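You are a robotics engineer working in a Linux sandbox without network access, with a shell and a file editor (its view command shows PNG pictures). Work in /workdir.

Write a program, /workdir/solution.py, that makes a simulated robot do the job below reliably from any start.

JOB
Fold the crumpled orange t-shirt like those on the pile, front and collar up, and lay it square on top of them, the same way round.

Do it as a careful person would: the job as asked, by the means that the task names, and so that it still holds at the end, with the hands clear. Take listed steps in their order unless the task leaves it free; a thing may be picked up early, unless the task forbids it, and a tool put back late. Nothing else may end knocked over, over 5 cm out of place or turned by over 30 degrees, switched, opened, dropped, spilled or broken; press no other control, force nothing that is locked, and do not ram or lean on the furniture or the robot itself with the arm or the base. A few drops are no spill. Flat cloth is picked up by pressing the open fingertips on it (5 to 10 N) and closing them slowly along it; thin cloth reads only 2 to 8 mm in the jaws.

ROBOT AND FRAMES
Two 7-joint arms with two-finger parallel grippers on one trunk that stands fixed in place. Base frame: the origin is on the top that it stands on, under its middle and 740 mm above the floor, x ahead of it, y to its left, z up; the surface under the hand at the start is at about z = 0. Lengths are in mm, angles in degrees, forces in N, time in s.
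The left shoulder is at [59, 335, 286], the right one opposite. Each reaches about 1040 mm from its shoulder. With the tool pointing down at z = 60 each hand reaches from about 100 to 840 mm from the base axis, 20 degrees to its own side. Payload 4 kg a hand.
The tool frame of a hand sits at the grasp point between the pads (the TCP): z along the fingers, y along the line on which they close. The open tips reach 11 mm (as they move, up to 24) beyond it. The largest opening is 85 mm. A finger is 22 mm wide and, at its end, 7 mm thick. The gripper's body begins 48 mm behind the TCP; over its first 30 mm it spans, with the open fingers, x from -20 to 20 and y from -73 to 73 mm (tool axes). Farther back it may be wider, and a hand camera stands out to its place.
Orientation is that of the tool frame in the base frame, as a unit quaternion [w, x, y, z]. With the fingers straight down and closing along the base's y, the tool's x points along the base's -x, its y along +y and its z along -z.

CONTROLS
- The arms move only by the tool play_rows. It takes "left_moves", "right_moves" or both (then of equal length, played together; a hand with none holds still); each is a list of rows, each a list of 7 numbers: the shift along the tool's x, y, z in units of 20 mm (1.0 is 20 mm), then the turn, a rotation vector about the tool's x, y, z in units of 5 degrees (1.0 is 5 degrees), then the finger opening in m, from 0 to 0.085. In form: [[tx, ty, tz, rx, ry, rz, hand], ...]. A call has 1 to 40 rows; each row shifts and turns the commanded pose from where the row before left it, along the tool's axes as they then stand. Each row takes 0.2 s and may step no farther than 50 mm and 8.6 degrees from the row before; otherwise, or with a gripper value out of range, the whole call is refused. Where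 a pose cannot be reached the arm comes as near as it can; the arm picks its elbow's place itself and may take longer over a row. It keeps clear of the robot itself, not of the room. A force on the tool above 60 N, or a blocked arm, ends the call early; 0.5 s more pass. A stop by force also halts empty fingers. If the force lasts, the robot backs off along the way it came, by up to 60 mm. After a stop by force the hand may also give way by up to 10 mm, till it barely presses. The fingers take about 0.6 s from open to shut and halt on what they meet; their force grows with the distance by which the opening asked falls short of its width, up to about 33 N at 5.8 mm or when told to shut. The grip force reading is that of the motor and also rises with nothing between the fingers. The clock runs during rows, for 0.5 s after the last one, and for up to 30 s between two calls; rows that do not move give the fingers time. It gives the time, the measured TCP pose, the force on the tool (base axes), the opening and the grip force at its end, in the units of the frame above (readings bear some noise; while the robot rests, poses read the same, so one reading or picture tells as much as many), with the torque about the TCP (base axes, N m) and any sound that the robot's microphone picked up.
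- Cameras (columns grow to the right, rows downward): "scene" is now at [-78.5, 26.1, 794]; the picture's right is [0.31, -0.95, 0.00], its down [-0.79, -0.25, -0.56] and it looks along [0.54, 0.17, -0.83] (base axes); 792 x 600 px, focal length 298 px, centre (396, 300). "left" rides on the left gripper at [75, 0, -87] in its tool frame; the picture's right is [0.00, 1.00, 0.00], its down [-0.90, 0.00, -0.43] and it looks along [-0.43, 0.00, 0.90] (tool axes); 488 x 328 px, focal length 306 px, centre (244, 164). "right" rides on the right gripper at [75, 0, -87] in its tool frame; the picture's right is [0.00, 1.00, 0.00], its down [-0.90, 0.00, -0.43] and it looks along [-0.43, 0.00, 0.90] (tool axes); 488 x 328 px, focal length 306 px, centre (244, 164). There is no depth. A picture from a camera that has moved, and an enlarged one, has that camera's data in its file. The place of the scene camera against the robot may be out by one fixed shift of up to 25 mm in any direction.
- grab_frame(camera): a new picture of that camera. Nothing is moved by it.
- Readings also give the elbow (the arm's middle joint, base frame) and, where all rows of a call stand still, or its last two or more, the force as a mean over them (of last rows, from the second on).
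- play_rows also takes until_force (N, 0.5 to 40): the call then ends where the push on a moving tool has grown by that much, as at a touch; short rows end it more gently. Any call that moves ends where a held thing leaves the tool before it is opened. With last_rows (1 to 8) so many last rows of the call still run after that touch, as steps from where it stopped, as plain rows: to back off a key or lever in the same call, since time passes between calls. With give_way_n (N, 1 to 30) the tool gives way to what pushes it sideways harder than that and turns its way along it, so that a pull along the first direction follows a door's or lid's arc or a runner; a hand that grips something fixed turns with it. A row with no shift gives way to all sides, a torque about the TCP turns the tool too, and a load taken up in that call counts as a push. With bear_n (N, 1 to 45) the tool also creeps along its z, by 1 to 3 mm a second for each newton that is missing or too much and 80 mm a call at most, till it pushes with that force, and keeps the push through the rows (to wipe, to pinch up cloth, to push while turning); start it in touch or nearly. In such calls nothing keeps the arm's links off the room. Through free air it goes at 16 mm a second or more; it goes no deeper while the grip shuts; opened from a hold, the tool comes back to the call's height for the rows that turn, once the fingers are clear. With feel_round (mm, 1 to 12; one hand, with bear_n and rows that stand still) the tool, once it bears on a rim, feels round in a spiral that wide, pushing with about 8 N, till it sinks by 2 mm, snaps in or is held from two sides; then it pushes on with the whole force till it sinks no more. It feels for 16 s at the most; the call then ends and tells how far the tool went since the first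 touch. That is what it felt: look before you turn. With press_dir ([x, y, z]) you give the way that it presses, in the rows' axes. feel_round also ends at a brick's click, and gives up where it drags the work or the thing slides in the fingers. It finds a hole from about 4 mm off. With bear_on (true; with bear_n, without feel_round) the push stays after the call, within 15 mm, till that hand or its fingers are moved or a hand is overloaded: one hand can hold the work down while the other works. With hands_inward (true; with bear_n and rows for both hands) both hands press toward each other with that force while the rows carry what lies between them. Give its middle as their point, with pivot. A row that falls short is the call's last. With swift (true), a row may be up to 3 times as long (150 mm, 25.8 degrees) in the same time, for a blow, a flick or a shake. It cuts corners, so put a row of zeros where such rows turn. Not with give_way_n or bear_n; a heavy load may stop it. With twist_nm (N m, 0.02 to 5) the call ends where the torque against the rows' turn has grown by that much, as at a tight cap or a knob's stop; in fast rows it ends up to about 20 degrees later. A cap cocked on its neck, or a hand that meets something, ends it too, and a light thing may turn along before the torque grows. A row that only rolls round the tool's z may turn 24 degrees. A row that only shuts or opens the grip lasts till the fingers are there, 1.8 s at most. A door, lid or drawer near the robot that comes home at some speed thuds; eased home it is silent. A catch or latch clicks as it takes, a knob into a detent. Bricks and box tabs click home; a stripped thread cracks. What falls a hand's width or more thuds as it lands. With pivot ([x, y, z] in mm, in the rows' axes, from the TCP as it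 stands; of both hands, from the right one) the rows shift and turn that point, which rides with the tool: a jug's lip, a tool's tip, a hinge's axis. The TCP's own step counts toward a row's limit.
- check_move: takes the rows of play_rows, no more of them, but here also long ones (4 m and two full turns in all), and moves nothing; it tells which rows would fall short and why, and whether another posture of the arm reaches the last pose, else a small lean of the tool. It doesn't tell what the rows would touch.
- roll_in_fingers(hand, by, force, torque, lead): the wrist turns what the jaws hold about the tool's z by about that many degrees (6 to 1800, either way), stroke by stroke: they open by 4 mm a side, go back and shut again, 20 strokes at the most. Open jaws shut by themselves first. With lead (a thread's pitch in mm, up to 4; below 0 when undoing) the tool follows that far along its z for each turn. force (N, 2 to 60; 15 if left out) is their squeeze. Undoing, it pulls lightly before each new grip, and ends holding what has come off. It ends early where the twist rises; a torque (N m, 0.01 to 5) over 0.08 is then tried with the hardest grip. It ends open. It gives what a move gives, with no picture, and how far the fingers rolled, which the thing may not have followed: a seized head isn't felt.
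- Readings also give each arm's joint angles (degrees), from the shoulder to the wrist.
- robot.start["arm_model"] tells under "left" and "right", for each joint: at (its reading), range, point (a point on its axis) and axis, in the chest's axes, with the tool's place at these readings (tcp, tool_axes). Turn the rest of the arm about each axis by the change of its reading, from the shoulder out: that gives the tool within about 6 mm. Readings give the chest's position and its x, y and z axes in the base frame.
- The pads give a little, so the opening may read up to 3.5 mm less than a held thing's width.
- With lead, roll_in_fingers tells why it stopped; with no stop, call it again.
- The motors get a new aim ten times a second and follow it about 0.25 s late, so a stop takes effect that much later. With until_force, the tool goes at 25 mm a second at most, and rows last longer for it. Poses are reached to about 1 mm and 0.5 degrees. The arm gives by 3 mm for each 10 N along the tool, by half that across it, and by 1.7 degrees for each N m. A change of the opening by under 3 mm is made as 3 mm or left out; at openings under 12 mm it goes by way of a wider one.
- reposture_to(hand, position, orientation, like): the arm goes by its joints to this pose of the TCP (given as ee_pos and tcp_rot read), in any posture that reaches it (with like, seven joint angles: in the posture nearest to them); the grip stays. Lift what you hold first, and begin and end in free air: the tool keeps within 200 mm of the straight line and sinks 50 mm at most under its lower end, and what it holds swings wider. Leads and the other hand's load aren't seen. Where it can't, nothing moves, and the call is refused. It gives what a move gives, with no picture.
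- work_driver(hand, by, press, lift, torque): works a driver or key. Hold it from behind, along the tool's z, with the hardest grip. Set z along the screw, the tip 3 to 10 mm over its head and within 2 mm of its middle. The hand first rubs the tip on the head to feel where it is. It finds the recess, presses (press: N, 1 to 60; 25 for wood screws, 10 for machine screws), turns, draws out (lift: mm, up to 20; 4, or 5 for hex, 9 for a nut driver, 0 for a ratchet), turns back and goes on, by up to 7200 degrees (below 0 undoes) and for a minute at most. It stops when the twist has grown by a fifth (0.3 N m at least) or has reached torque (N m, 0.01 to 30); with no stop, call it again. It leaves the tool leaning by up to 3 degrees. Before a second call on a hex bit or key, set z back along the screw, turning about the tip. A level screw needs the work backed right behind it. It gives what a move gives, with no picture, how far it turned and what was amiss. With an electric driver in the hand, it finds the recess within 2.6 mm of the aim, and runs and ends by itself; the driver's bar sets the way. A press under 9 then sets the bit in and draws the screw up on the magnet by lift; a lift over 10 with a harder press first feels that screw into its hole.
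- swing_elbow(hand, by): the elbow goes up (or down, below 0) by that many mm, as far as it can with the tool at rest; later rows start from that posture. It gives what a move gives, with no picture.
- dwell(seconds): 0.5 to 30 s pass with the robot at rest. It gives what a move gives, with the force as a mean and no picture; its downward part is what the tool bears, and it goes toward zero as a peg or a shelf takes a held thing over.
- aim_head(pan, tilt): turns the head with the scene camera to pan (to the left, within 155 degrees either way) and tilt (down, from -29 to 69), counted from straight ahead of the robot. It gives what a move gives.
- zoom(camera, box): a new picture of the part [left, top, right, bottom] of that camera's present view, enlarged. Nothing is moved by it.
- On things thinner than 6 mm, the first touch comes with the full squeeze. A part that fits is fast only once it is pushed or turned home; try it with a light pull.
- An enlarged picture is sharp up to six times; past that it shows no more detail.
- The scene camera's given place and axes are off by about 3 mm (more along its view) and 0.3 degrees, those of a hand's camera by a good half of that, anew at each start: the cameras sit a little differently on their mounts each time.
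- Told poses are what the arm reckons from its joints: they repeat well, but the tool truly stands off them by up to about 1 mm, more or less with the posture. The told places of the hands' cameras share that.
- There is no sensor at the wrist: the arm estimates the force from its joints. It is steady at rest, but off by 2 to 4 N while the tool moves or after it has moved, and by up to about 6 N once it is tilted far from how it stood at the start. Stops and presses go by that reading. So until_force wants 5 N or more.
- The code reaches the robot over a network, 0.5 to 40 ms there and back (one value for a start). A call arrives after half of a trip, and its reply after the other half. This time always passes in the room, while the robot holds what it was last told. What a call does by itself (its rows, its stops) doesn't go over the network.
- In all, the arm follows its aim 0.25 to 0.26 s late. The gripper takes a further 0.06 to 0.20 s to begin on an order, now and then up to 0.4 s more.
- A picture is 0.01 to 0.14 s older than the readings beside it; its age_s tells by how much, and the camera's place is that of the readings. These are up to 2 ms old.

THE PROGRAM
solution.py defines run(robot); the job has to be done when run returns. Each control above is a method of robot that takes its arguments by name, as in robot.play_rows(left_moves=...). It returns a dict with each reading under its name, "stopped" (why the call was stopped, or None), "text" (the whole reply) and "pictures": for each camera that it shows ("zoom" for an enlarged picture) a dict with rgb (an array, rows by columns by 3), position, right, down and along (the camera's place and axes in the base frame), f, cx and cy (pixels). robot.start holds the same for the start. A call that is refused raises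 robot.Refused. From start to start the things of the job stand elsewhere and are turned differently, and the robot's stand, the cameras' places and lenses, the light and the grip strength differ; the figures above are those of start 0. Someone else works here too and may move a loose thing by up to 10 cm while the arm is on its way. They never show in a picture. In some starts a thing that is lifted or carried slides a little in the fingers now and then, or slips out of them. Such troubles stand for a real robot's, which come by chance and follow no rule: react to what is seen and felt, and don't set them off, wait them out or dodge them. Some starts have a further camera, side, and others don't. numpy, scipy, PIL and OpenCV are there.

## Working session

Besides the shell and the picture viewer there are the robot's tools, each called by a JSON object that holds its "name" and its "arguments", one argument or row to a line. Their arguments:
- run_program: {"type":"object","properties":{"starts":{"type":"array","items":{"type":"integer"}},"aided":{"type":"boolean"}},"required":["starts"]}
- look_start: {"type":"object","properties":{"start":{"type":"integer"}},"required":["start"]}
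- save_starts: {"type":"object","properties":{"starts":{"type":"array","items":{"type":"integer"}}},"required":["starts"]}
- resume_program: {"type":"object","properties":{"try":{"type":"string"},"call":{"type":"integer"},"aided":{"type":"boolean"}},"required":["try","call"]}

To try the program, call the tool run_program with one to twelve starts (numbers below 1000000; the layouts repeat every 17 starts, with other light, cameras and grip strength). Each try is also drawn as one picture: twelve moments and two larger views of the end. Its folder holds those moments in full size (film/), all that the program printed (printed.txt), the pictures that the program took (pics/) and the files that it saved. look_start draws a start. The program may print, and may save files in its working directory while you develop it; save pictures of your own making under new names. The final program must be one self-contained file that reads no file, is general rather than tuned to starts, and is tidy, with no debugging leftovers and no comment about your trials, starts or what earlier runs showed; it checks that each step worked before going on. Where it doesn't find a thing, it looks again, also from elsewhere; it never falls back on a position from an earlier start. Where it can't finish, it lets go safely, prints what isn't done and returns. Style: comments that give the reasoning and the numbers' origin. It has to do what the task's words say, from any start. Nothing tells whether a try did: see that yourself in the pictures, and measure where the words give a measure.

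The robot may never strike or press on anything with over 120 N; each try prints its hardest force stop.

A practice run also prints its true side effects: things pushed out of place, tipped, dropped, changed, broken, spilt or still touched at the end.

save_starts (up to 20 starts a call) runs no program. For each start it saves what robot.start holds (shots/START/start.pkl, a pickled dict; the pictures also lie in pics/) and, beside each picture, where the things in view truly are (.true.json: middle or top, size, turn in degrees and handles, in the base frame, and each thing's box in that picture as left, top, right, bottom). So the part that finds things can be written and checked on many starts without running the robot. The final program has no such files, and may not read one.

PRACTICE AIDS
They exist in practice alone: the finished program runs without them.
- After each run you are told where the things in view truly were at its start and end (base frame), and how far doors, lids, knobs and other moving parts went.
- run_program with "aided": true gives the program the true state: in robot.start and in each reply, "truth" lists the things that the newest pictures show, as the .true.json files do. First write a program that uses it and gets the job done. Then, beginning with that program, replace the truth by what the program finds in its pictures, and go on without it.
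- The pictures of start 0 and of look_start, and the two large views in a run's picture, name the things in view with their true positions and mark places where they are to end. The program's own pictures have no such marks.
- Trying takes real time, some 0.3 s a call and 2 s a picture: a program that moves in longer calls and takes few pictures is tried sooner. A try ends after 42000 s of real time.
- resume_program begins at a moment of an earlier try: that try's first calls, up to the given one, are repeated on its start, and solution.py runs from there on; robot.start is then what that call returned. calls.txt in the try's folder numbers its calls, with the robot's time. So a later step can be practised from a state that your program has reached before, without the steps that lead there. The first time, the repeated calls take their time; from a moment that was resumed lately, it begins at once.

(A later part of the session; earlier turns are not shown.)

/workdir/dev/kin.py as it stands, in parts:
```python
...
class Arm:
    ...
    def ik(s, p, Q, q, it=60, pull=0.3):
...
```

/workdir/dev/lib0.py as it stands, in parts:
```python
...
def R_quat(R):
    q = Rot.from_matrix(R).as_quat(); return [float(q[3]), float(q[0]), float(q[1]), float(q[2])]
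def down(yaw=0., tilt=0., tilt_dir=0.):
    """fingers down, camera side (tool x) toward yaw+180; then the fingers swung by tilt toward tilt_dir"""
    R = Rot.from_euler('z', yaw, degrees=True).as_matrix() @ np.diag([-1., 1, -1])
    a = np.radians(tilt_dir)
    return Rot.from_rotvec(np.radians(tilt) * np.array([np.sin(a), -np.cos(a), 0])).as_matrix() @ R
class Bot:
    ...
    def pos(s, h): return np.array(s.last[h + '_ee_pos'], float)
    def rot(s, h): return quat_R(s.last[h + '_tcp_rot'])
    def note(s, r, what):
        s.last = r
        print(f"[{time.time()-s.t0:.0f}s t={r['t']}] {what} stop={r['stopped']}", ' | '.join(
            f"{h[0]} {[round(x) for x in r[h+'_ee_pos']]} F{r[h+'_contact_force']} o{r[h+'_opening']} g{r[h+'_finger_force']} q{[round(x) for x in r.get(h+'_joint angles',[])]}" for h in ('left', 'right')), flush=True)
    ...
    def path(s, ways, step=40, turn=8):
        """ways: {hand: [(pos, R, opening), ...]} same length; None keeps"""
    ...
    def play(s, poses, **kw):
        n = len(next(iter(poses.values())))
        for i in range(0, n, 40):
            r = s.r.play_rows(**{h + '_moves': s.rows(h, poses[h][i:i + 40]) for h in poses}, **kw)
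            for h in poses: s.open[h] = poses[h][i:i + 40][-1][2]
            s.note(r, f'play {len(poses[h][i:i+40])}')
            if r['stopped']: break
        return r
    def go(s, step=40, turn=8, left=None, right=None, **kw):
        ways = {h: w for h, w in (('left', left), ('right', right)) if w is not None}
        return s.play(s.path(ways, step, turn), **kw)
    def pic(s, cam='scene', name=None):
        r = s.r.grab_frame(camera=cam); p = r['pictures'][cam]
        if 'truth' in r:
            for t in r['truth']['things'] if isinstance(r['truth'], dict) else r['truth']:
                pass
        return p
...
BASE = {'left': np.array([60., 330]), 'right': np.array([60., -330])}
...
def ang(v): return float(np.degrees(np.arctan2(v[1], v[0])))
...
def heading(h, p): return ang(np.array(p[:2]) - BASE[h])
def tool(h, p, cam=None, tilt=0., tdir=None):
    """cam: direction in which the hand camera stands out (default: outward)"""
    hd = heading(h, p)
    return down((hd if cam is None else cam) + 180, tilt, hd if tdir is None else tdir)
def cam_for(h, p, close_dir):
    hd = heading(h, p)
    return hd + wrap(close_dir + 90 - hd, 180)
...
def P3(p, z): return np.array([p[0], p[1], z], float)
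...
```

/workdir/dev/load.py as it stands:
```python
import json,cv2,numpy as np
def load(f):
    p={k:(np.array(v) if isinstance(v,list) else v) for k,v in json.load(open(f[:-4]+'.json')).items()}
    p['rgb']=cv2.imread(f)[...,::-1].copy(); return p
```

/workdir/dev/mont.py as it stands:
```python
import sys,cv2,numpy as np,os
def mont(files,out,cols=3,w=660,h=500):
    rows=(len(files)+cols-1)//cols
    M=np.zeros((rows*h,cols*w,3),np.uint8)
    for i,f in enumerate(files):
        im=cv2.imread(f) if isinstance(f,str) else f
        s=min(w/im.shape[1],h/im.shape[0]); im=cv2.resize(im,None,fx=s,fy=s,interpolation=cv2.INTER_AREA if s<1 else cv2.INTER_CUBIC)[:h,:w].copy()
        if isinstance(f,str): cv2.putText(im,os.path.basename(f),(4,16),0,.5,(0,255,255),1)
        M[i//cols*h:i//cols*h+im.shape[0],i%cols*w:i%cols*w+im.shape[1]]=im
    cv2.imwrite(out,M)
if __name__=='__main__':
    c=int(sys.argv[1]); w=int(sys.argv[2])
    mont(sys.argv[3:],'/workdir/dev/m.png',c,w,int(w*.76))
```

View /workdir/dev/m.png

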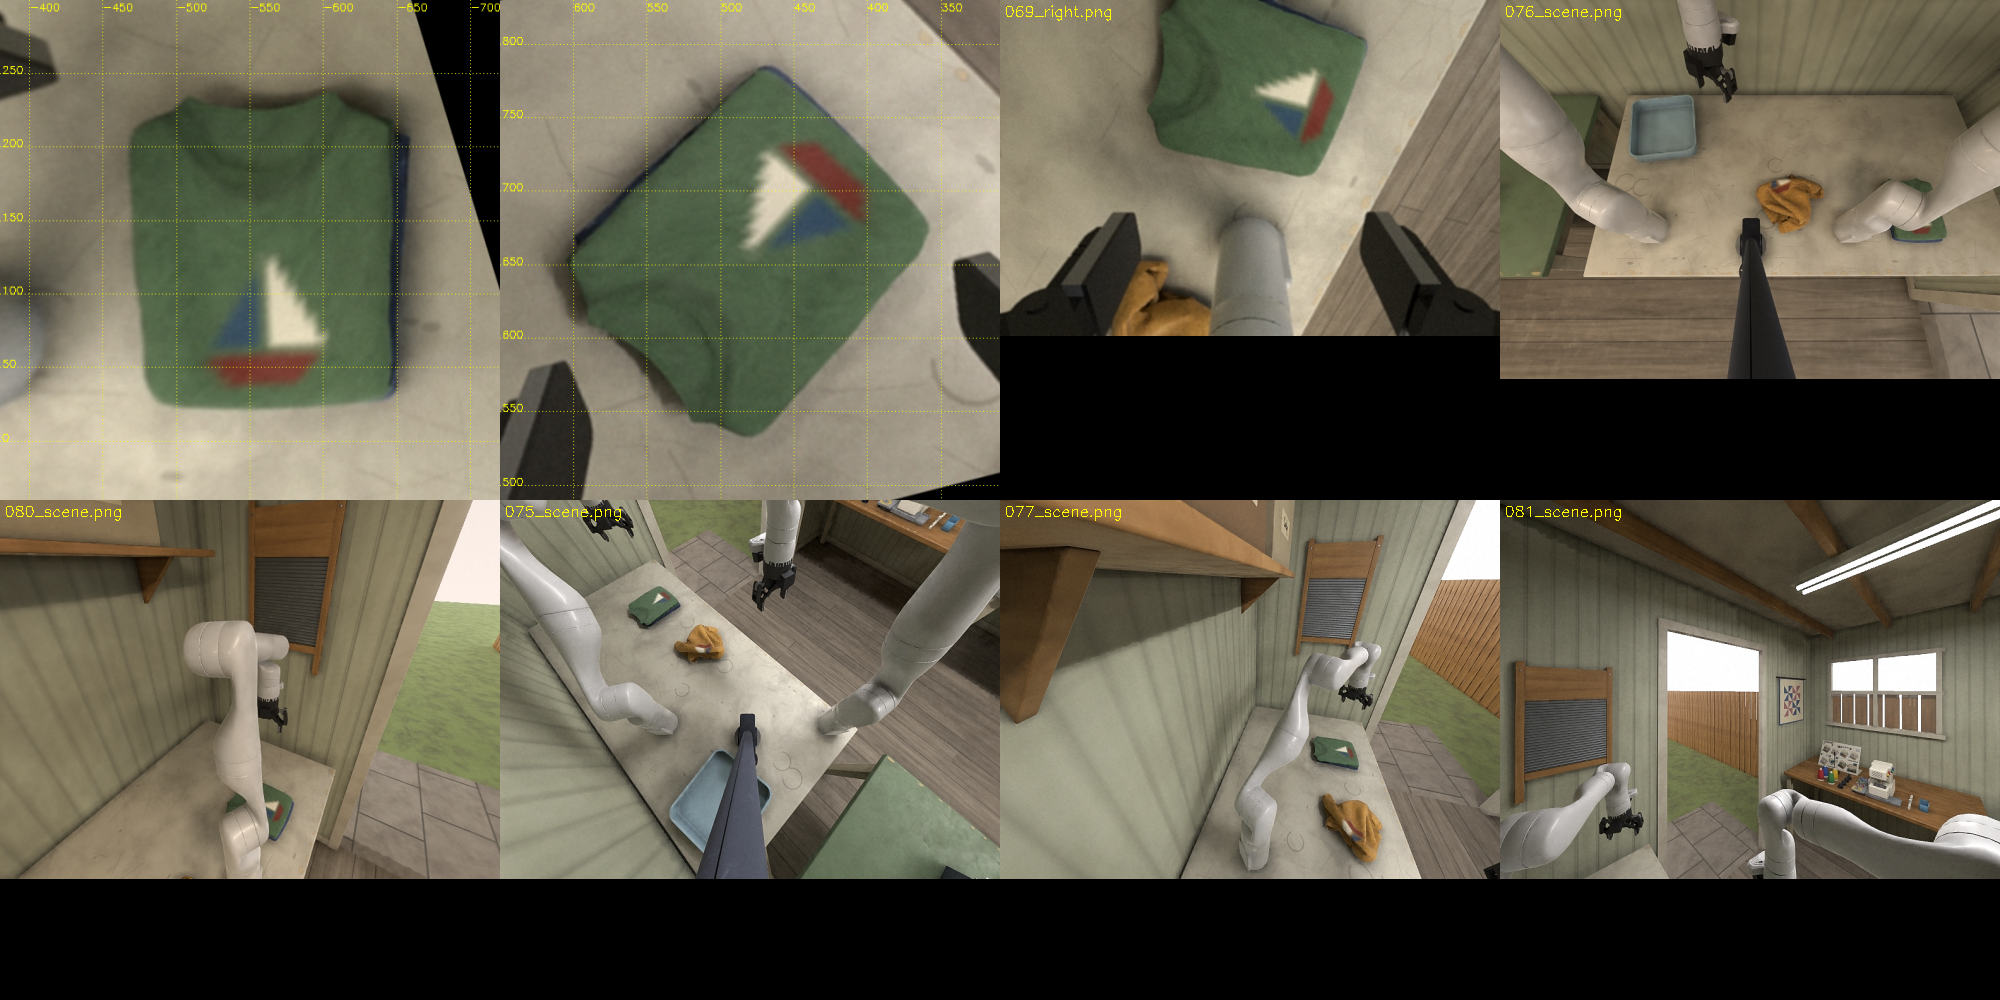

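{"name": "save_starts", "arguments": {
  "starts": [19,26,28,36,43,45,53,60,62,17,18,20]
}}

```text
shots/19: start.pkl, pics/000_scene.true.json, pics/000_right.true.json, pics/000_left.true.json, pics/000_side.true.json
shots/26: start.pkl, pics/000_scene.true.json, pics/000_right.true.json, pics/000_left.true.json
shots/28: start.pkl, pics/000_scene.true.json, pics/000_right.true.json, pics/000_left.true.json
shots/36: start.pkl, pics/000_scene.true.json, pics/000_right.true.json, pics/000_left.true.json
shots/43: start.pkl, pics/000_scene.true.json, pics/000_right.true.json, pics/000_left.true.json
shots/45: start.pkl, pics/000_scene.true.json, pics/000_right.true.json, pics/000_left.true.json
shots/53: start.pkl, pics/000_scene.true.json, pics/000_right.true.json, pics/000_left.true.json
shots/60: start.pkl, pics/000_scene.true.json, pics/000_right.true.json, pics/000_left.true.json
shots/62: start.pkl, pics/000_scene.true.json, pics/000_right.true.json, pics/000_left.true.json
shots/17: start.pkl, pics/000_scene.true.json, pics/000_right.true.json, pics/000_left.true.json
shots/18: start.pkl, pics/000_scene.true.json, pics/000_right.true.json, pics/000_left.true.json
shots/20: start.pkl, pics/000_scene.true.json, pics/000_right.true.json, pics/000_left.true.json
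```

```bash
cd /workdir; python3 -c "
import pickle,json
for k in (2,19,36,53,9,26,43,60,11,28,45,62,0,17,1,18,3,20):
    s=pickle.load(open(f'shots/{k}/start.pkl','rb'))
    t=json.load(open(f'shots/{k}/pics/000_scene.true.json'))['things']
    print(k,s['left_ee_pos'],s['head pan, tilt'],s['pictures']['scene']['f'],list(s['pictures']),[x['centre'] for x in t][:2])
"; python3 - <<'E'
import sys,glob; sys.path.insert(0,'/workdir/dev')
from load import *; from lib0 import *
a=load('/workdir/runs/005_start0/pics/077_scene.png'); b=load('/workdir/runs/005_start2/pics/080_scene.png')
s=792/500
# shelf end corner in both stands, table frame of B
def ray(p,uv):
    d=p['along']+((uv[0]-p['cx'])*p['right']+(uv[1]-p['cy'])*p['down'])/p['f']; return p['position'],d/np.linalg.norm(d)
o1,d1=ray(a,(293*s,76*s)); o2,d2=ray(b,(214*s,56*s))
R=Rot.from_euler('z',-135,degrees=True).as_matrix(); t=np.array([129,-555,0])-R@np.array([655,484,0])
o1=R@o1+t; d1=R@d1
k=np.linalg.lstsq(np.c_[d1,-d2],o2-o1,rcond=None)[0]; print(o1+k[0]*d1,o2+k[1]*d2, t)
E
```

```text
2 [541.8, -40.2, 285.0] [-14.5, 70.0] 353.9 ['scene', 'right', 'left'] [[160.0, -136.0, 24.0]]
[ 466.23527103 -830.95140458  857.41532909] [ 466.24157604 -831.04133259  852.17094971] [249.91525958 250.39462377   0.        ]Traceback (most recent call last):
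  File "<string>", line 6, in <module>
    print(k,s['left_ee_pos'],s['head pan, tilt'],s['pictures']['scene']['f'],list(s['pictures']),[x['centre'] for x in t][:2])
                             ~^^^^^^^^^^^^^^^^^^
KeyError: 'head pan, tilt'
```

```bash
cd /workdir; python3 -c "
import pickle,json
for k in (2,19,36,53,9,26,43,60,11,28,45,62,0,17,1,18,3,20):
    s=pickle.load(open(f'shots/{k}/start.pkl','rb'))
    t=json.load(open(f'shots/{k}/pics/000_scene.true.json'))['things']
    print(k,s['left_ee_pos'],s.get('head pan, tilt'),s['pictures']['scene']['f'],list(s['pictures']),[x['centre'] for x in t][:2])
s=pickle.load(open(f'shots/19/start.pkl','rb')); print(s['text'], list(s)); print({c:{k:(v if k!='rgb' else v.shape) for k,v in p.items()} for c,p in s['pictures'].items()})
"; python3 dev/mont.py 3 660 shots/19/pics/000_scene.png shots/19/pics/000_side.png shots/26/pics/000_scene.png shots/28/pics/000_scene.png shots/17/pics/000_scene.png shots/18/pics/000_scene.png
```

```text
2 [541.8, -40.2, 285.0] [-14.5, 70.0] 353.9 ['scene', 'right', 'left'] [[160.0, -136.0, 24.0]]
19 [458.3, -32.9, 364.8] None 824.2 ['scene', 'right', 'left', 'side'] []
36 [455.9, -58.3, 363.8] [-14.0, 70.0] 358.3 ['scene', 'right', 'left'] [[160.0, -136.0, 24.0], [129.0, -555.0, 31.0]]
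53 [458.9, -28.8, 364.1] [-10.7, 66.1] 391.6 ['scene', 'right', 'left'] [[160.0, -136.0, 24.0], [129.0, -555.0, 31.0]]
9 [458.8, -29.0, 364.1] [-13.7, 61.9] 338.0 ['scene', 'right', 'left'] [[139.0, -98.0, 24.0]]
26 [458.5, -35.7, 364.3] [-18.2, 71.3] 312.3 ['scene', 'right', 'left'] [[139.0, -98.0, 24.0], [79.0, -505.0, 31.0]]
43 [458.8, -29.9, 364.3] [-34.0, 68.8] 338.5 ['scene', 'right', 'left'] [[139.0, -98.0, 24.0], [79.0, -505.0, 31.0]]
60 [543.5, -6.1, 281.9] [-12.2, 68.3] 326.6 ['scene', 'right', 'left'] [[139.0, -98.0, 24.0]]
11 [459.0, -25.4, 364.2] [-38.1, 68.0] 375.7 ['scene', 'right', 'left'] [[142.0, -131.0, 24.0], [129.0, -555.0, 31.0]]
28 [458.4, -36.9, 364.5] [-30.1, 68.8] 326.9 ['scene', 'right', 'left'] [[142.0, -131.0, 24.0], [129.0, -555.0, 31.0]]
45 [453.4, -77.3, 358.2] [-18.1, 70.8] 307.0 ['scene', 'right', 'left'] [[142.0, -131.0, 24.0], [129.0, -555.0, 31.0]]
62 [368.8, -71.9, 358.7] [-15.0, 61.2] 394.8 ['scene', 'right', 'left'] [[142.0, -131.0, 24.0], [129.0, -555.0, 31.0]]
0 [411.1, 544.3, 274.1] [17.8, 55.6] 297.7 ['scene', 'right', 'left'] [[428.0, 216.0, 24.0], [655.0, 484.0, 31.0]]
17 [396.5, 554.9, 334.0] [30.5, 52.5] 380.9 ['scene', 'right', 'left'] [[428.0, 217.0, 24.0], [655.0, 484.0, 31.0]]
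1 [410.4, 478.3, 345.7] [17.8, 57.4] 368.3 ['scene', 'right', 'left'] [[384.0, 225.0, 24.0], [655.0, 484.0, 31.0]]
18 [432.9, 510.2, 335.8] [29.2, 47.8] 314.7 ['scene', 'right', 'left'] [[384.0, 225.0, 24.0], [655.0, 484.0, 31.0]]
3 [490.2, 565.3, 265.8] [21.4, 56.2] 385.9 ['scene', 'right', 'left'] [[387.0, 250.0, 24.0], [655.0, 484.0, 31.0]]
20 [423.7, 538.2, 363.6] [13.3, 63.8] 408.5 ['scene', 'right', 'left'] [[387.0, 250.0, 24.0], [655.0, 484.0, 31.0]]
t: 0.0
left_ee_pos: [458.3, -32.9, 364.8]
left_tcp_rot: [0.0, 0.0, 1.0, 0.0]
left_contact_force: [0.0, 0.0, 0.0]
left_ft_torque: [0.0, 0.0, 0.0]
left_opening: 85.2
left_finger_force: 0.0
left_joint angles: [36.9, 33.2, -11.7, 50.9, 6.4, 96.4, 133.9]
left_elbow: [247.1, 196.8, 638.9]
right_ee_pos: [455.0, -549.6, 315.5]
right_tcp_rot: [0.0, 0.0, 1.0, 0.0]
right_contact_force: [0.0, 0.0, 0.0]
right_ft_torque: [0.0, 0.0, 0.0]
right_opening: 85.2
right_finger_force: 0.0
right_joint angles: [-4.8, 21.6, 36.5, 81.5, -12.8, 81.0, -138.7]
right_elbow: [216.8, -350.0, 675.9]
chest position: [-0.0, -0.1, 285.9]
chest axes: [[1.0, 0.0, 0.0], [0.0, 1.0, 0.0], [0.0, 0.0, 1.0]] ['stopped', 'text', 't', 'left_ee_pos', 'left_tcp_rot', 'left_contact_force', 'left_ft_torque', 'left_opening', 'left_finger_force', 'left_joint angles', 'left_elbow', 'right_ee_pos', 'right_tcp_rot', 'right_contact_force', 'right_ft_torque', 'right_opening', 'right_finger_force', 'right_joint angles', 'right_elbow', 'chest position', 'chest axes', 'pictures', 'arm_model']
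{'scene': {'position': array([ 3901.4, -2041.9,   494.1]), 'right': array([ 0.9984, -0.057 ,  0.    ]), 'down': array([-0.0175, -0.3073, -0.9515]), 'along': array([ 0.0542,  0.9499, -0.3078]), 'f': 824.2, 'cx': 396.0, 'cy': 300.0, 'age_s': 0.054, 'rgb': (600, 792, 3)}, 'right': {'position': array([ 380.2, -548.9,  402.9]), 'right': array([ 0.0016,  1.    , -0.0023]), 'down': array([ 9.029e-01, -5.000e-04,  4.298e-01]), 'along': array([ 0.4298, -0.0028, -0.9029]), 'f': 306.4, 'cx': 244.0, 'cy': 164.0, 'age_s': 0.021, 'rgb': (328, 488, 3)}, 'left': {'position': array([384.1, -32.1, 452.5]), 'right': array([ 0.0016,  1.    , -0.002 ]), 'down': array([ 9.033e-01, -6.000e-04,  4.292e-01]), 'along': array([ 0.4292, -0.0024, -0.9033]), 'f': 306.4, 'cx': 244.0, 'cy': 164.0, 'age_s': 0.029, 'rgb': (328, 488, 3)}, 'side': {'position': array([ 4436.5, -1204.7,   491. ]), 'right': array([0.8809, 0.4733, 0.    ]), 'down': array([ 0.2027, -0.3774, -0.9036]), 'along': array([-0.4277,  0.796 , -0.4284]), 'f': 747.3, 'cx': 272.0, 'cy': 272.0, 'age_s': 0.085, 'rgb': (544, 544, 3)}}
```

View /workdir/dev/m.png

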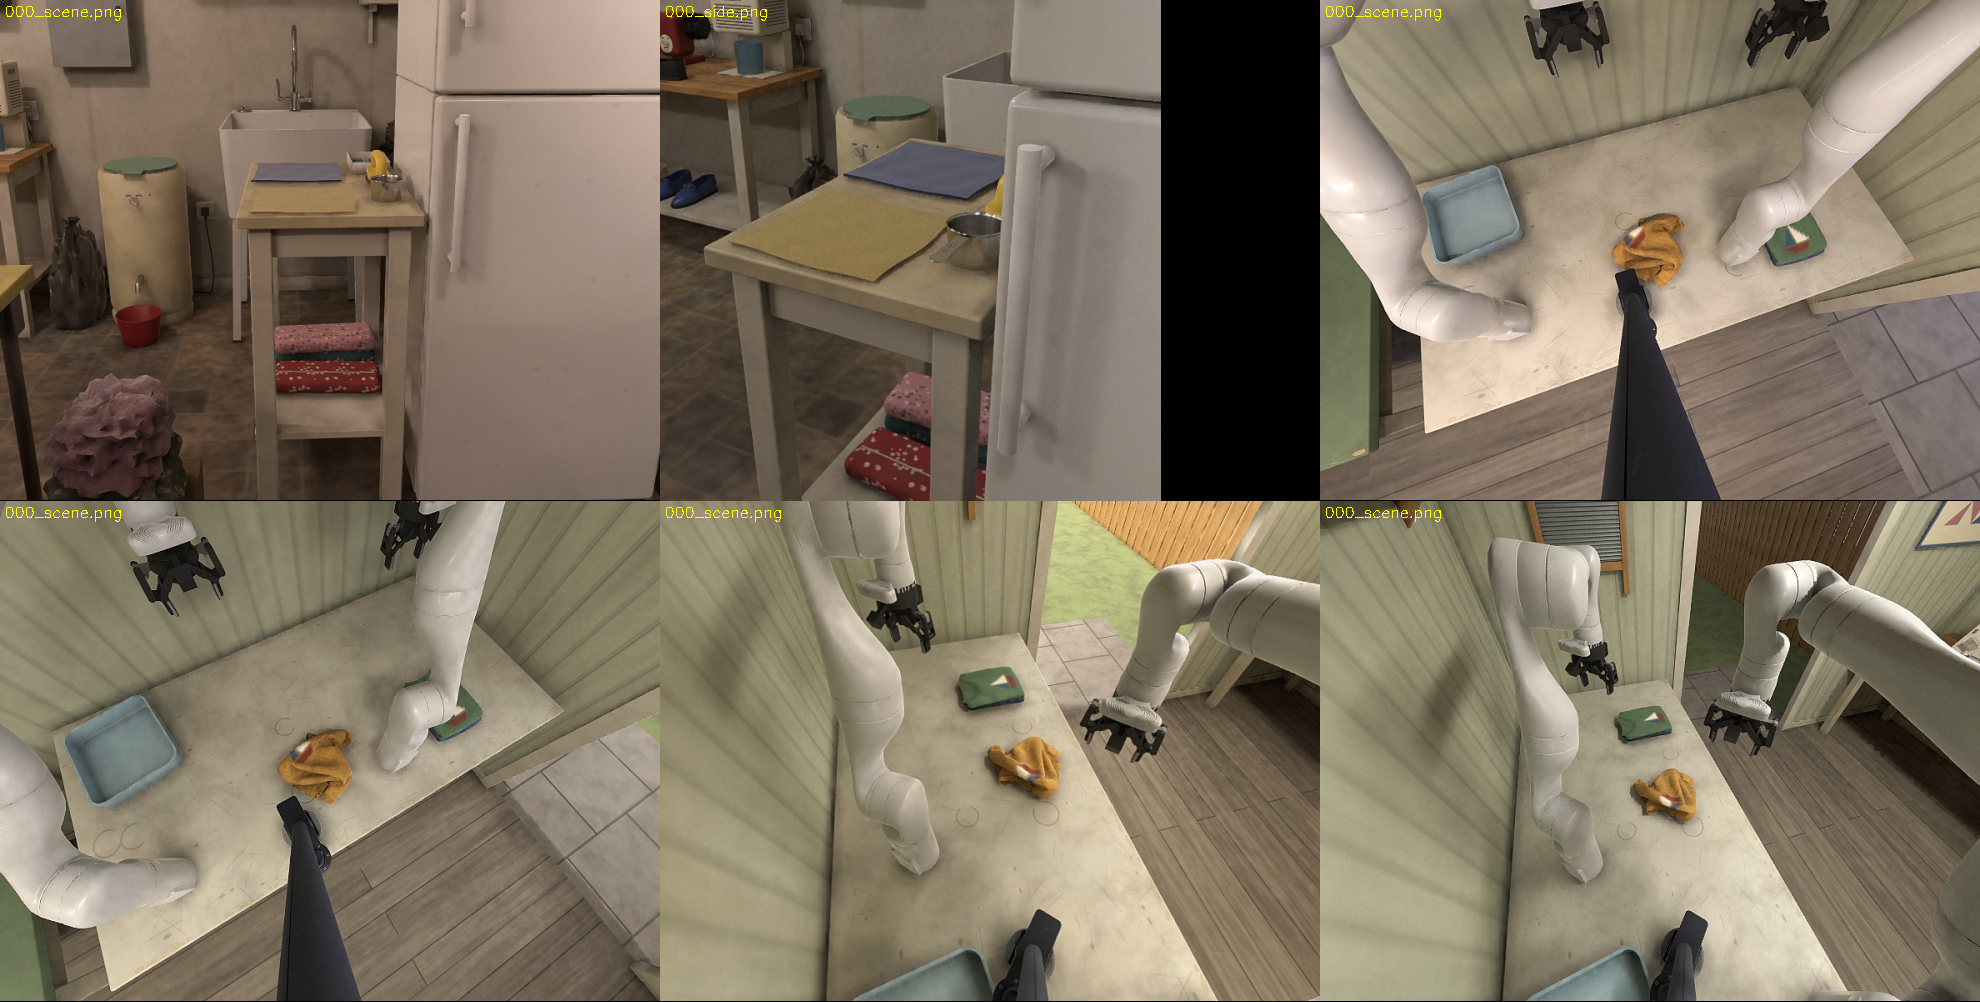

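{"name": "save_starts", "arguments": {
  "starts": [21,22,23,24,25,27,29,30,31,32,33,34,35,37,38,39,40,41,42,44]
}}

```text
shots/21: start.pkl, pics/000_scene.true.json, pics/000_right.true.json, pics/000_left.true.json
shots/22: start.pkl, pics/000_scene.true.json, pics/000_right.true.json, pics/000_left.true.json
shots/23: start.pkl, pics/000_scene.true.json, pics/000_right.true.json, pics/000_left.true.json
shots/24: start.pkl, pics/000_scene.true.json, pics/000_right.true.json, pics/000_left.true.json
shots/25: start.pkl, pics/000_scene.true.json, pics/000_right.true.json, pics/000_left.true.json
shots/27: start.pkl, pics/000_scene.true.json, pics/000_right.true.json, pics/000_left.true.json
shots/29: start.pkl, pics/000_scene.true.json, pics/000_right.true.json, pics/000_left.true.json
shots/30: start.pkl, pics/000_scene.true.json, pics/000_right.true.json, pics/000_left.true.json
shots/31: start.pkl, pics/000_scene.true.json, pics/000_right.true.json, pics/000_left.true.json
shots/32: start.pkl, pics/000_scene.true.json, pics/000_right.true.json, pics/000_left.true.json
shots/33: start.pkl, pics/000_scene.true.json, pics/000_right.true.json, pics/000_left.true.json
shots/34: start.pkl, pics/000_scene.true.json, pics/000_right.true.json, pics/000_left.true.json
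shots/35: start.pkl, pics/000_scene.true.json, pics/000_right.true.json, pics/000_left.true.json
shots/37: start.pkl, pics/000_scene.true.json, pics/000_right.true.json, pics/000_left.true.json
shots/38: start.pkl, pics/000_scene.true.json, pics/000_right.true.json, pics/000_left.true.json
shots/39: start.pkl, pics/000_scene.true.json, pics/000_right.true.json, pics/000_left.true.json
shots/40: start.pkl, pics/000_scene.true.json, pics/000_right.true.json, pics/000_left.true.json
shots/41: start.pkl, pics/000_scene.true.json, pics/000_right.true.json, pics/000_left.true.json
shots/42: start.pkl, pics/000_scene.true.json, pics/000_right.true.json, pics/000_left.true.json
shots/44: start.pkl, pics/000_scene.true.json, pics/000_right.true.json, pics/000_left.true.json
```

{"name": "save_starts", "arguments": {
  "starts": [70,77,79,87,94,96,104,111,113,121,128,130,46,47,48,49,50,51,52,54]
}}

```text
shots/70: start.pkl, pics/000_scene.true.json, pics/000_right.true.json, pics/000_left.true.json
shots/77: start.pkl, pics/000_scene.true.json, pics/000_right.true.json, pics/000_left.true.json
shots/79: start.pkl, pics/000_scene.true.json, pics/000_right.true.json, pics/000_left.true.json
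shots/87: start.pkl, pics/000_scene.true.json, pics/000_right.true.json, pics/000_left.true.json
shots/94: start.pkl, pics/000_scene.true.json, pics/000_right.true.json, pics/000_left.true.json, pics/000_side.true.json
shots/96: start.pkl, pics/000_scene.true.json, pics/000_right.true.json, pics/000_left.true.json, pics/000_side.true.json
shots/104: start.pkl, pics/000_scene.true.json, pics/000_right.true.json, pics/000_left.true.json
shots/111: start.pkl, pics/000_scene.true.json, pics/000_right.true.json, pics/000_left.true.json, pics/000_side.true.json
shots/113: start.pkl, pics/000_scene.true.json, pics/000_right.true.json, pics/000_left.true.json, pics/000_side.true.json
shots/121: start.pkl, pics/000_scene.true.json, pics/000_right.true.json, pics/000_left.true.json
shots/128: start.pkl, pics/000_scene.true.json, pics/000_right.true.json, pics/000_left.true.json
shots/130: start.pkl, pics/000_scene.true.json, pics/000_right.true.json, pics/000_left.true.json
shots/46: start.pkl, pics/000_scene.true.json, pics/000_right.true.json, pics/000_left.true.json
shots/47: start.pkl, pics/000_scene.true.json, pics/000_right.true.json, pics/000_left.true.json
shots/48: start.pkl, pics/000_scene.true.json, pics/000_right.true.json, pics/000_left.true.json
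shots/49: start.pkl, pics/000_scene.true.json, pics/000_right.true.json, pics/000_left.true.json
shots/50: start.pkl, pics/000_scene.true.json, pics/000_right.true.json, pics/000_left.true.json
shots/51: start.pkl, pics/000_scene.true.json, pics/000_right.true.json, pics/000_left.true.json
shots/52: start.pkl, pics/000_scene.true.json, pics/000_right.true.json, pics/000_left.true.json
shots/54: start.pkl, pics/000_scene.true.json, pics/000_right.true.json, pics/000_left.true.json
```

```bash
cd /workdir; python3 -c "
import pickle,json,os
for k in sorted(map(int,os.listdir('shots')),key=lambda k:(k%17,k)):
    if k<17: continue
    s=pickle.load(open(f'shots/{k}/start.pkl','rb'))
    t=json.load(open(f'shots/{k}/pics/000_scene.true.json'))['things']
    print(k%17,k,[round(x) for x in s['left_ee_pos']+s['right_ee_pos']],s['pictures']['scene']['position'].round(),s['pictures']['scene']['f'],'side' in s['pictures'],[x['centre'][:2] for x in t][:2])
"
```

```text
0 17 [396, 555, 334, 375, 30, 287] [-83.  46. 799.] 380.9 False [[428.0, 217.0], [655.0, 484.0]]
0 34 [468, 485, 308, 372, 56, 307] [-77.  36. 800.] 382.6 False [[428.0, 216.0], [655.0, 484.0]]
0 51 [404, 497, 291, 375, 28, 288] [-75.  26. 797.] 325.9 False [[428.0, 216.0], [655.0, 484.0]]
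1 18 [433, 510, 336, 369, 72, 364] [-76.  47. 806.] 314.7 False [[384.0, 225.0], [655.0, 484.0]]
1 35 [401, 493, 351, 375, 9, 309] [-93.  48. 791.] 315.1 False [[384.0, 225.0], [655.0, 484.0]]
1 52 [462, 479, 275, 369, 74, 307] [-99.  47. 786.] 312.7 False [[384.0, 225.0], [655.0, 484.0]]
2 19 [458, -33, 365, 455, -550, 316] [ 3901. -2042.   494.] 824.2 True []
2 36 [456, -58, 364, 469, -489, 314] [-99. -15. 775.] 358.3 False [[160.0, -136.0], [129.0, -555.0]]
2 53 [459, -29, 364, 447, -589, 294] [-92. -13. 780.] 391.6 False [[160.0, -136.0], [129.0, -555.0]]
2 70 [455, -64, 365, 440, -551, 361] [-96. -28. 780.] 328.9 False [[160.0, -136.0]]
2 87 [460, 0, 365, 415, -622, 277] [-112.  -44.  777.] 333.5 False [[160.0, -136.0], [129.0, -555.0]]
2 104 [456, -58, 365, 435, -614, 290] [-98. -19. 777.] 408.3 False [[160.0, -136.0], [129.0, -555.0]]
2 121 [451, -89, 266, 343, -522, 364] [-107.  -43.  779.] 373.6 False [[160.0, -136.0], [129.0, -555.0]]
3 20 [424, 538, 364, 373, 57, 347] [-89.  17. 783.] 408.5 False [[387.0, 250.0], [655.0, 484.0]]
3 37 [424, 525, 329, 375, 21, 265] [-91.  41. 789.] 317.8 False [[387.0, 251.0], [655.0, 484.0]]
3 54 [412, 629, 306, 372, 51, 303] [-80.  27. 793.] 406.9 False [[387.0, 250.0], [655.0, 484.0]]
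4 21 [410, 423, 330, 371, 59, 332] [-80.  33. 795.] 355.8 False [[411.0, 237.0], [655.0, 484.0]]
4 38 [383, 502, 326, 376, 20, 338] [-83.  43. 797.] 358.0 False [[411.0, 237.0], [655.0, 484.0]]
5 22 [428, 619, 286, 375, 34, 313] [-79.  20. 792.] 303.8 False [[361.0, 213.0], [655.0, 484.0]]
5 39 [406, 590, 359, 373, 46, 293] [-84.  30. 790.] 371.0 False [[361.0, 213.0], [655.0, 484.0]]
6 23 [417, 469, 300, 369, 69, 361] [-84.  28. 790.] 385.3 False [[343.0, 235.0], [655.0, 484.0]]
6 40 [434, 534, 324, 374, 37, 313] [-84.  20. 788.] 336.3 False [[343.0, 235.0], [655.0, 484.0]]
7 24 [426, 609, 324, 376, 27, 316] [-78.  17. 792.] 312.8 False [[413.0, 222.0], [655.0, 484.0]]
7 41 [399, 502, 328, 375, 17, 285] [-96.  47. 788.] 334.3 False [[413.0, 222.0], [655.0, 484.0]]
8 25 [404, 620, 326, 372, 51, 331] [-92.  34. 784.] 391.8 False [[330.0, 263.0], [655.0, 484.0]]
8 42 [435, 542, 268, 376, 11, 333] [-84.  28. 789.] 406.0 False [[330.0, 263.0], [655.0, 484.0]]
9 26 [458, -36, 364, 374, -453, 347] [-102.  -19.  774.] 312.3 False [[139.0, -98.0], [79.0, -505.0]]
9 43 [459, -30, 364, 420, -624, 291] [-106.  -36.  777.] 338.5 False [[139.0, -98.0], [79.0, -505.0]]
9 60 [544, -6, 282, 438, -611, 304] [-96. -14. 777.] 326.6 False [[139.0, -98.0]]
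9 77 [455, -67, 364, 388, -600, 257] [-108.  -39.  777.] 406.4 False [[139.0, -98.0], [79.0, -505.0]]
9 94 [460, -5, 364, 498, -525, 304] [ 4295. -1308.   605.] 824.2 True []
9 111 [542, -42, 282, 411, -477, 321] [ 3867. -2353.   849.] 824.2 True []
9 128 [460, -10, 364, 488, -510, 324] [-101.  -27.  777.] 347.3 False [[139.0, -98.0]]
10 27 [428, 458, 358, 374, 39, 310] [-114.   49.  778.] 298.5 False [[422.0, 281.0], [655.0, 484.0]]
10 44 [390, 537, 336, 376, 3, 320] [-100.   53.  788.] 382.0 False [[422.0, 281.0], [655.0, 484.0]]
11 28 [458, -37, 364, 443, -563, 282] [-104.  -33.  777.] 326.9 False [[142.0, -131.0], [129.0, -555.0]]
11 45 [453, -77, 358, 414, -509, 317] [-102.  -19.  774.] 307.0 False [[142.0, -131.0], [129.0, -555.0]]
11 62 [369, -72, 359, 396, -467, 321] [-85. -20. 786.] 394.8 False [[142.0, -131.0], [129.0, -555.0]]
11 79 [454, -72, 365, 430, -618, 256] [-97. -16. 776.] 364.2 False [[142.0, -131.0], [129.0, -555.0]]
11 96 [457, -49, 365, 429, -618, 268] [ 4358. -1410.   489.] 824.2 True []
11 113 [542, -30, 282, 372, -501, 329] [ 3676. -2237.   546.] 824.2 True []
11 130 [460, -12, 365, 424, -622, 281] [-110.  -41.  777.] 331.1 False [[142.0, -131.0], [129.0, -555.0]]
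12 29 [408, 476, 361, 376, 21, 327] [-80.  19. 790.] 351.4 False [[377.0, 169.0], [655.0, 484.0]]
12 46 [447, 606, 302, 374, 39, 318] [-82.  50. 801.] 315.6 False [[377.0, 169.0], [655.0, 484.0]]
13 30 [414, 472, 274, 376, 17, 310] [-86.  65. 810.] 301.4 False [[405.0, 244.0], [655.0, 484.0]]
13 47 [430, 456, 359, 376, 18, 270] [-84.  30. 790.] 325.3 False [[405.0, 244.0], [655.0, 484.0]]
14 31 [463, 547, 302, 371, 65, 268] [-85.  24. 787.] 340.4 False [[336.0, 188.0], [619.0, 448.0]]
14 48 [433, 561, 258, 370, 65, 310] [-85.  54. 802.] 317.5 False [[336.0, 188.0], [619.0, 448.0]]
15 32 [398, 604, 290, 370, 70, 286] [-80.  30. 794.] 327.9 False [[416.0, 246.0], [655.0, 484.0]]
15 49 [418, 626, 272, 376, 4, 263] [-95.  38. 784.] 298.7 False [[416.0, 246.0], [655.0, 484.0]]
16 33 [403, 465, 362, 371, 61, 271] [-81.  29. 793.] 362.9 False [[378.0, 270.0], [655.0, 484.0]]
16 50 [393, 434, 338, 372, 53, 261] [-81.  28. 792.] 381.1 False [[378.0, 270.0], [655.0, 484.0]]
```

```bash
cd /workdir; cat > dev/lib1.py <<'E'
def reach_ok(h, p, R):
    """planar model of the arm: wrist distance and wrist bend"""
    w = np.asarray(p) - 310 * R[:, 2] - P3(BASE[h], 286)
    D = np.linalg.norm(w)
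    if not 262 < D < 722: return False
    r = np.hypot(w[0], w[1])
    if r < 60: return False
    up = np.arctan2(w[2], r) - np.arccos((314 ** 2 + D ** 2 - 421 ** 2) / (2 * 314 * D))
    fore = np.array([w[0] / r * np.cos(up), w[1] / r * np.cos(up), np.sin(up)])
    return fore @ R[:, 2] > np.cos(np.radians(110))
def easy(h, p, cam=None):
    for t in (0, 5, -5, 10, -10, 15, -15, 20, -20, 25, 30, 35, 40, 45, 50, 55, 60, 65, 70):
        R = tool(h, p, cam, t)
        if reach_ok(h, p, R): return R
    print('no reach', h, p); return tool(h, p, cam, 45)
def neutral(b, A, h, p, R):
    sg = -1 if h == 'left' else 1
    q = A[h].ik(np.array(p, float), R, [sg * heading(h, p), 20, 0, 90, 0, 60, 0])[0]
    r = b.r.reposture_to(hand=h, position=[float(x) for x in p], orientation=R_quat(R), like=[float(x) for x in q]); b.note(r, 'repost')
def view_pose(h, c, H=540, cam=None, lean=25):
    """camera H over c"""
    cam = heading(h, c) if cam is None else cam
    R = down(cam + 180, lean, cam)
    along = R @ np.array([-np.sin(np.radians(25.5 - 10)), 0, np.cos(np.radians(25.5 - 10))])
    eye = P3(c, 0) + along * H / along[2]
    return eye - R @ np.array([75, 0, -87]), R
def TT(b, h):
    r = b.r.grab_frame(camera=h)
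    for t in r.get('truth', []):
        if t['name'] == 'small t-shirt':
            print('   own', np.array(t['own_corners'], int).tolist(), 'neck', t['neck'], 'open', t['lies_open'], 'top', t['top_z']); return t
    r = b.r.grab_frame(camera='scene')
    for t in r.get('truth', []):
        if t['name'] == 'small t-shirt':
            print('   own*', np.array(t['own_corners'], int).tolist(), 'neck', t['neck'], 'open', t['lies_open'], 'top', t['top_z']); return t
def cam_of(b, h): return ang(b.rot(h)[:, 0])
def short(s, r, what):
    s.last = r
    print(f"[{time.time()-s.t0:.0f}s t={r['t']}] {what} {(r['stopped'] or '')[:70]}", ' | '.join(
        f"{[round(x) for x in r[h+'_ee_pos']]} F{[round(x) for x in r[h+'_contact_force']]} o{r[h+'_opening']} g{round(r[h+'_finger_force'])}" for h in ('left', 'right')), flush=True)
Bot.note = short
def pinch(b, spec, V=0, w=.045, z=26):
    """spec: {hand: (point, closing direction)}"""
    Rs = {h: easy(h, P3(p, 25), cam_for(h, p, c)) for h, (p, c) in spec.items()}
    b.go(step=48, **{h: [(P3(b.pos(h), max(100, b.pos(h)[2])), None, w), (P3(p, 90), Rs[h], w), (P3(p, 45),), (P3(p, z),)] for h, (p, c) in spec.items()})
    def rows(h, os, jit):
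        P = b.pos(h); R = b.rot(h)
        return [(P + R[:, 0] * jit * (k % 2), R, o) for k, o in enumerate(os)]
    if V == 0: r = b.play({h: rows(h, (w, 0), 0) for h in spec}, bear_n=7)
    elif V == 1: r = b.play({h: rows(h, (w, w * .8, w * .6, w * .4, 0, 0, 0), .3) for h in spec}, bear_n=6)
    else: r = b.play({h: [(P3(spec[h][0], zz) + Rs[h][:, 0] * .3 * (k % 2), Rs[h], o) for k, (zz, o) in enumerate(((23, w), (23, w * .8), (23.5, w * .6), (24, w * .4), (25, 0), (25, 0), (25, 0)))] for h in spec})
    if r['stopped']: b.go(**{h: [(None, None, 0), (None,), (None,)] for h in spec})
def release(b, hs, w=.04, up=80):
    b.go(**{h: [(None, None, w), (b.pos(h) + [0, 0, 2],), (b.pos(h) + [0, 0, 6],), (b.pos(h) + [0, 0, up],)] for h in hs})
E
cat > dev/e4.py <<'E'
def run(robot):
    b = Bot(robot); A = {h: Arm(robot.start, h) for h in BASE}
    f = robot.start['pictures']['scene']['f']
    V = {353.9: 0, 358.3: 1, 391.6: 2, 338.0: 0, 312.3: 1, 338.5: 2, 375.7: 0, 326.9: 1, 307.0: 2}.get(f, 1); print('V', V)
    C = np.array([380., -70]); e = np.array([0, 1.]); n = np.array([1., 0])
    S = {'left': 1, 'right': -1}; O = {'left': 'right', 'right': 'left'}
    t = [x for x in robot.start['truth'] if x['name'] == 'small t-shirt'][0]
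    for h in BASE:
        p = P3(C + e * S[h] * 250, 300); neutral(b, A, h, p, tool(h, p))
    c = np.array(t['centre'][:2]) + [65, -10]
    pinch(b, {'left': (c, 0)}, V, .06, 36)
    h = 'left'; held = {}
    for k in range(2):
        o = O[h]; a = C - e * S[h] * 220 - n * 30; z = C + e * S[h] * 250 - n * 30
        away = P3(C + e * S[o] * 400 + n * 20, 300)
        top = P3(a, 520)
        b.go(step=48, **{h: [(P3(b.pos(h), 120),), (top, easy(h, top)), (None,), (P3(z, 50), easy(h, P3(z, 50)))], o: [(None,), (away, easy(o, away), .085), (None,), (None,)]})
        p, R = view_pose(o, C + e * S[o] * 60, 480)
        b.go(step=48, **{o: [(p, R, .085)]})
        t = TT(b, o); K = np.array(t['own_corners'])[:, :2]
        d = np.linalg.norm(K - z, axis=1); i = int(np.argmax(d)); print('dist', d.round(), 'take', i)
        u = (z - K[i]) / d[i]
        pinch(b, {o: (K[i] + u * 6, ang(u))}, V); held[o] = i
        if k == 0: release(b, [h]); h = o
    for k in range(3):
        # both lift, stretch, lay
        span = {1: 235, 5: 400}.get(sum(held.values()), 300 if abs(held['left'] - held['right']) == 2 else 425)
        mid = C - n * 110
        W = {h: P3(mid + e * S[h] * span / 2, 430) for h in BASE}
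        b.go(step=45, **{h: [(P3(b.pos(h) - P3(e * S[h] * 20, 0), 120),), (W[h], easy(h, W[h], 0))] for h in BASE})
        b.go(step=4, until_force=5, **{h: [(W[h] + P3(e * S[h] * 40, 0),)] for h in BASE})
        span = np.linalg.norm(b.pos('left') - b.pos('right')); print('held', held, 'span', span); span -= 8
        TT(b, 'left'); b.pic('scene')
        L = 390 if sum(held.values()) in (1, 5) else 320
        b.go(step=35, **{h: [(P3(mid - n * 110 + e * S[h] * span / 2, L), easy(h, P3(mid - n * 110 + e * S[h] * span / 2, L), 0)), (P3(C + n * 170 + e * S[h] * span / 2, 35), down(180))] for h in BASE})
        done = sum(held.values()) == 5
        release(b, BASE)
        b.go(step=48, left=[(P3(C + e * 330, 300), down(180), .085)], right=[view_pose('right', C, 520) + (.085,)])
        t = TT(b, 'right'); b.pic('scene')
        if done: break
        K = np.array(t['own_corners'])[:, :2]; m = np.array(t['centre'][:2])
        held = {'left': 2, 'right': 3} if K[2, 1] > K[3, 1] else {'left': 3, 'right': 2}
        pinch(b, {h: (K[i] + (m - K[i]) / np.linalg.norm(m - K[i]) * 6, ang(m - K[i])) for h, i in held.items()}, V)
E
cat dev/lib0.py dev/kin.py dev/lib1.py dev/e4.py > solution.py; python3 -c "
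from solution import *
for h in BASE:
  p,R=view_pose(h,np.array([380.,-70]),520); print(p,reach_ok(h,p,R))
"
```

```text
[306.14639504  22.31700619 409.4548529 ] True
[ 288.24512378 -144.55083693  409.4548529 ] True
```

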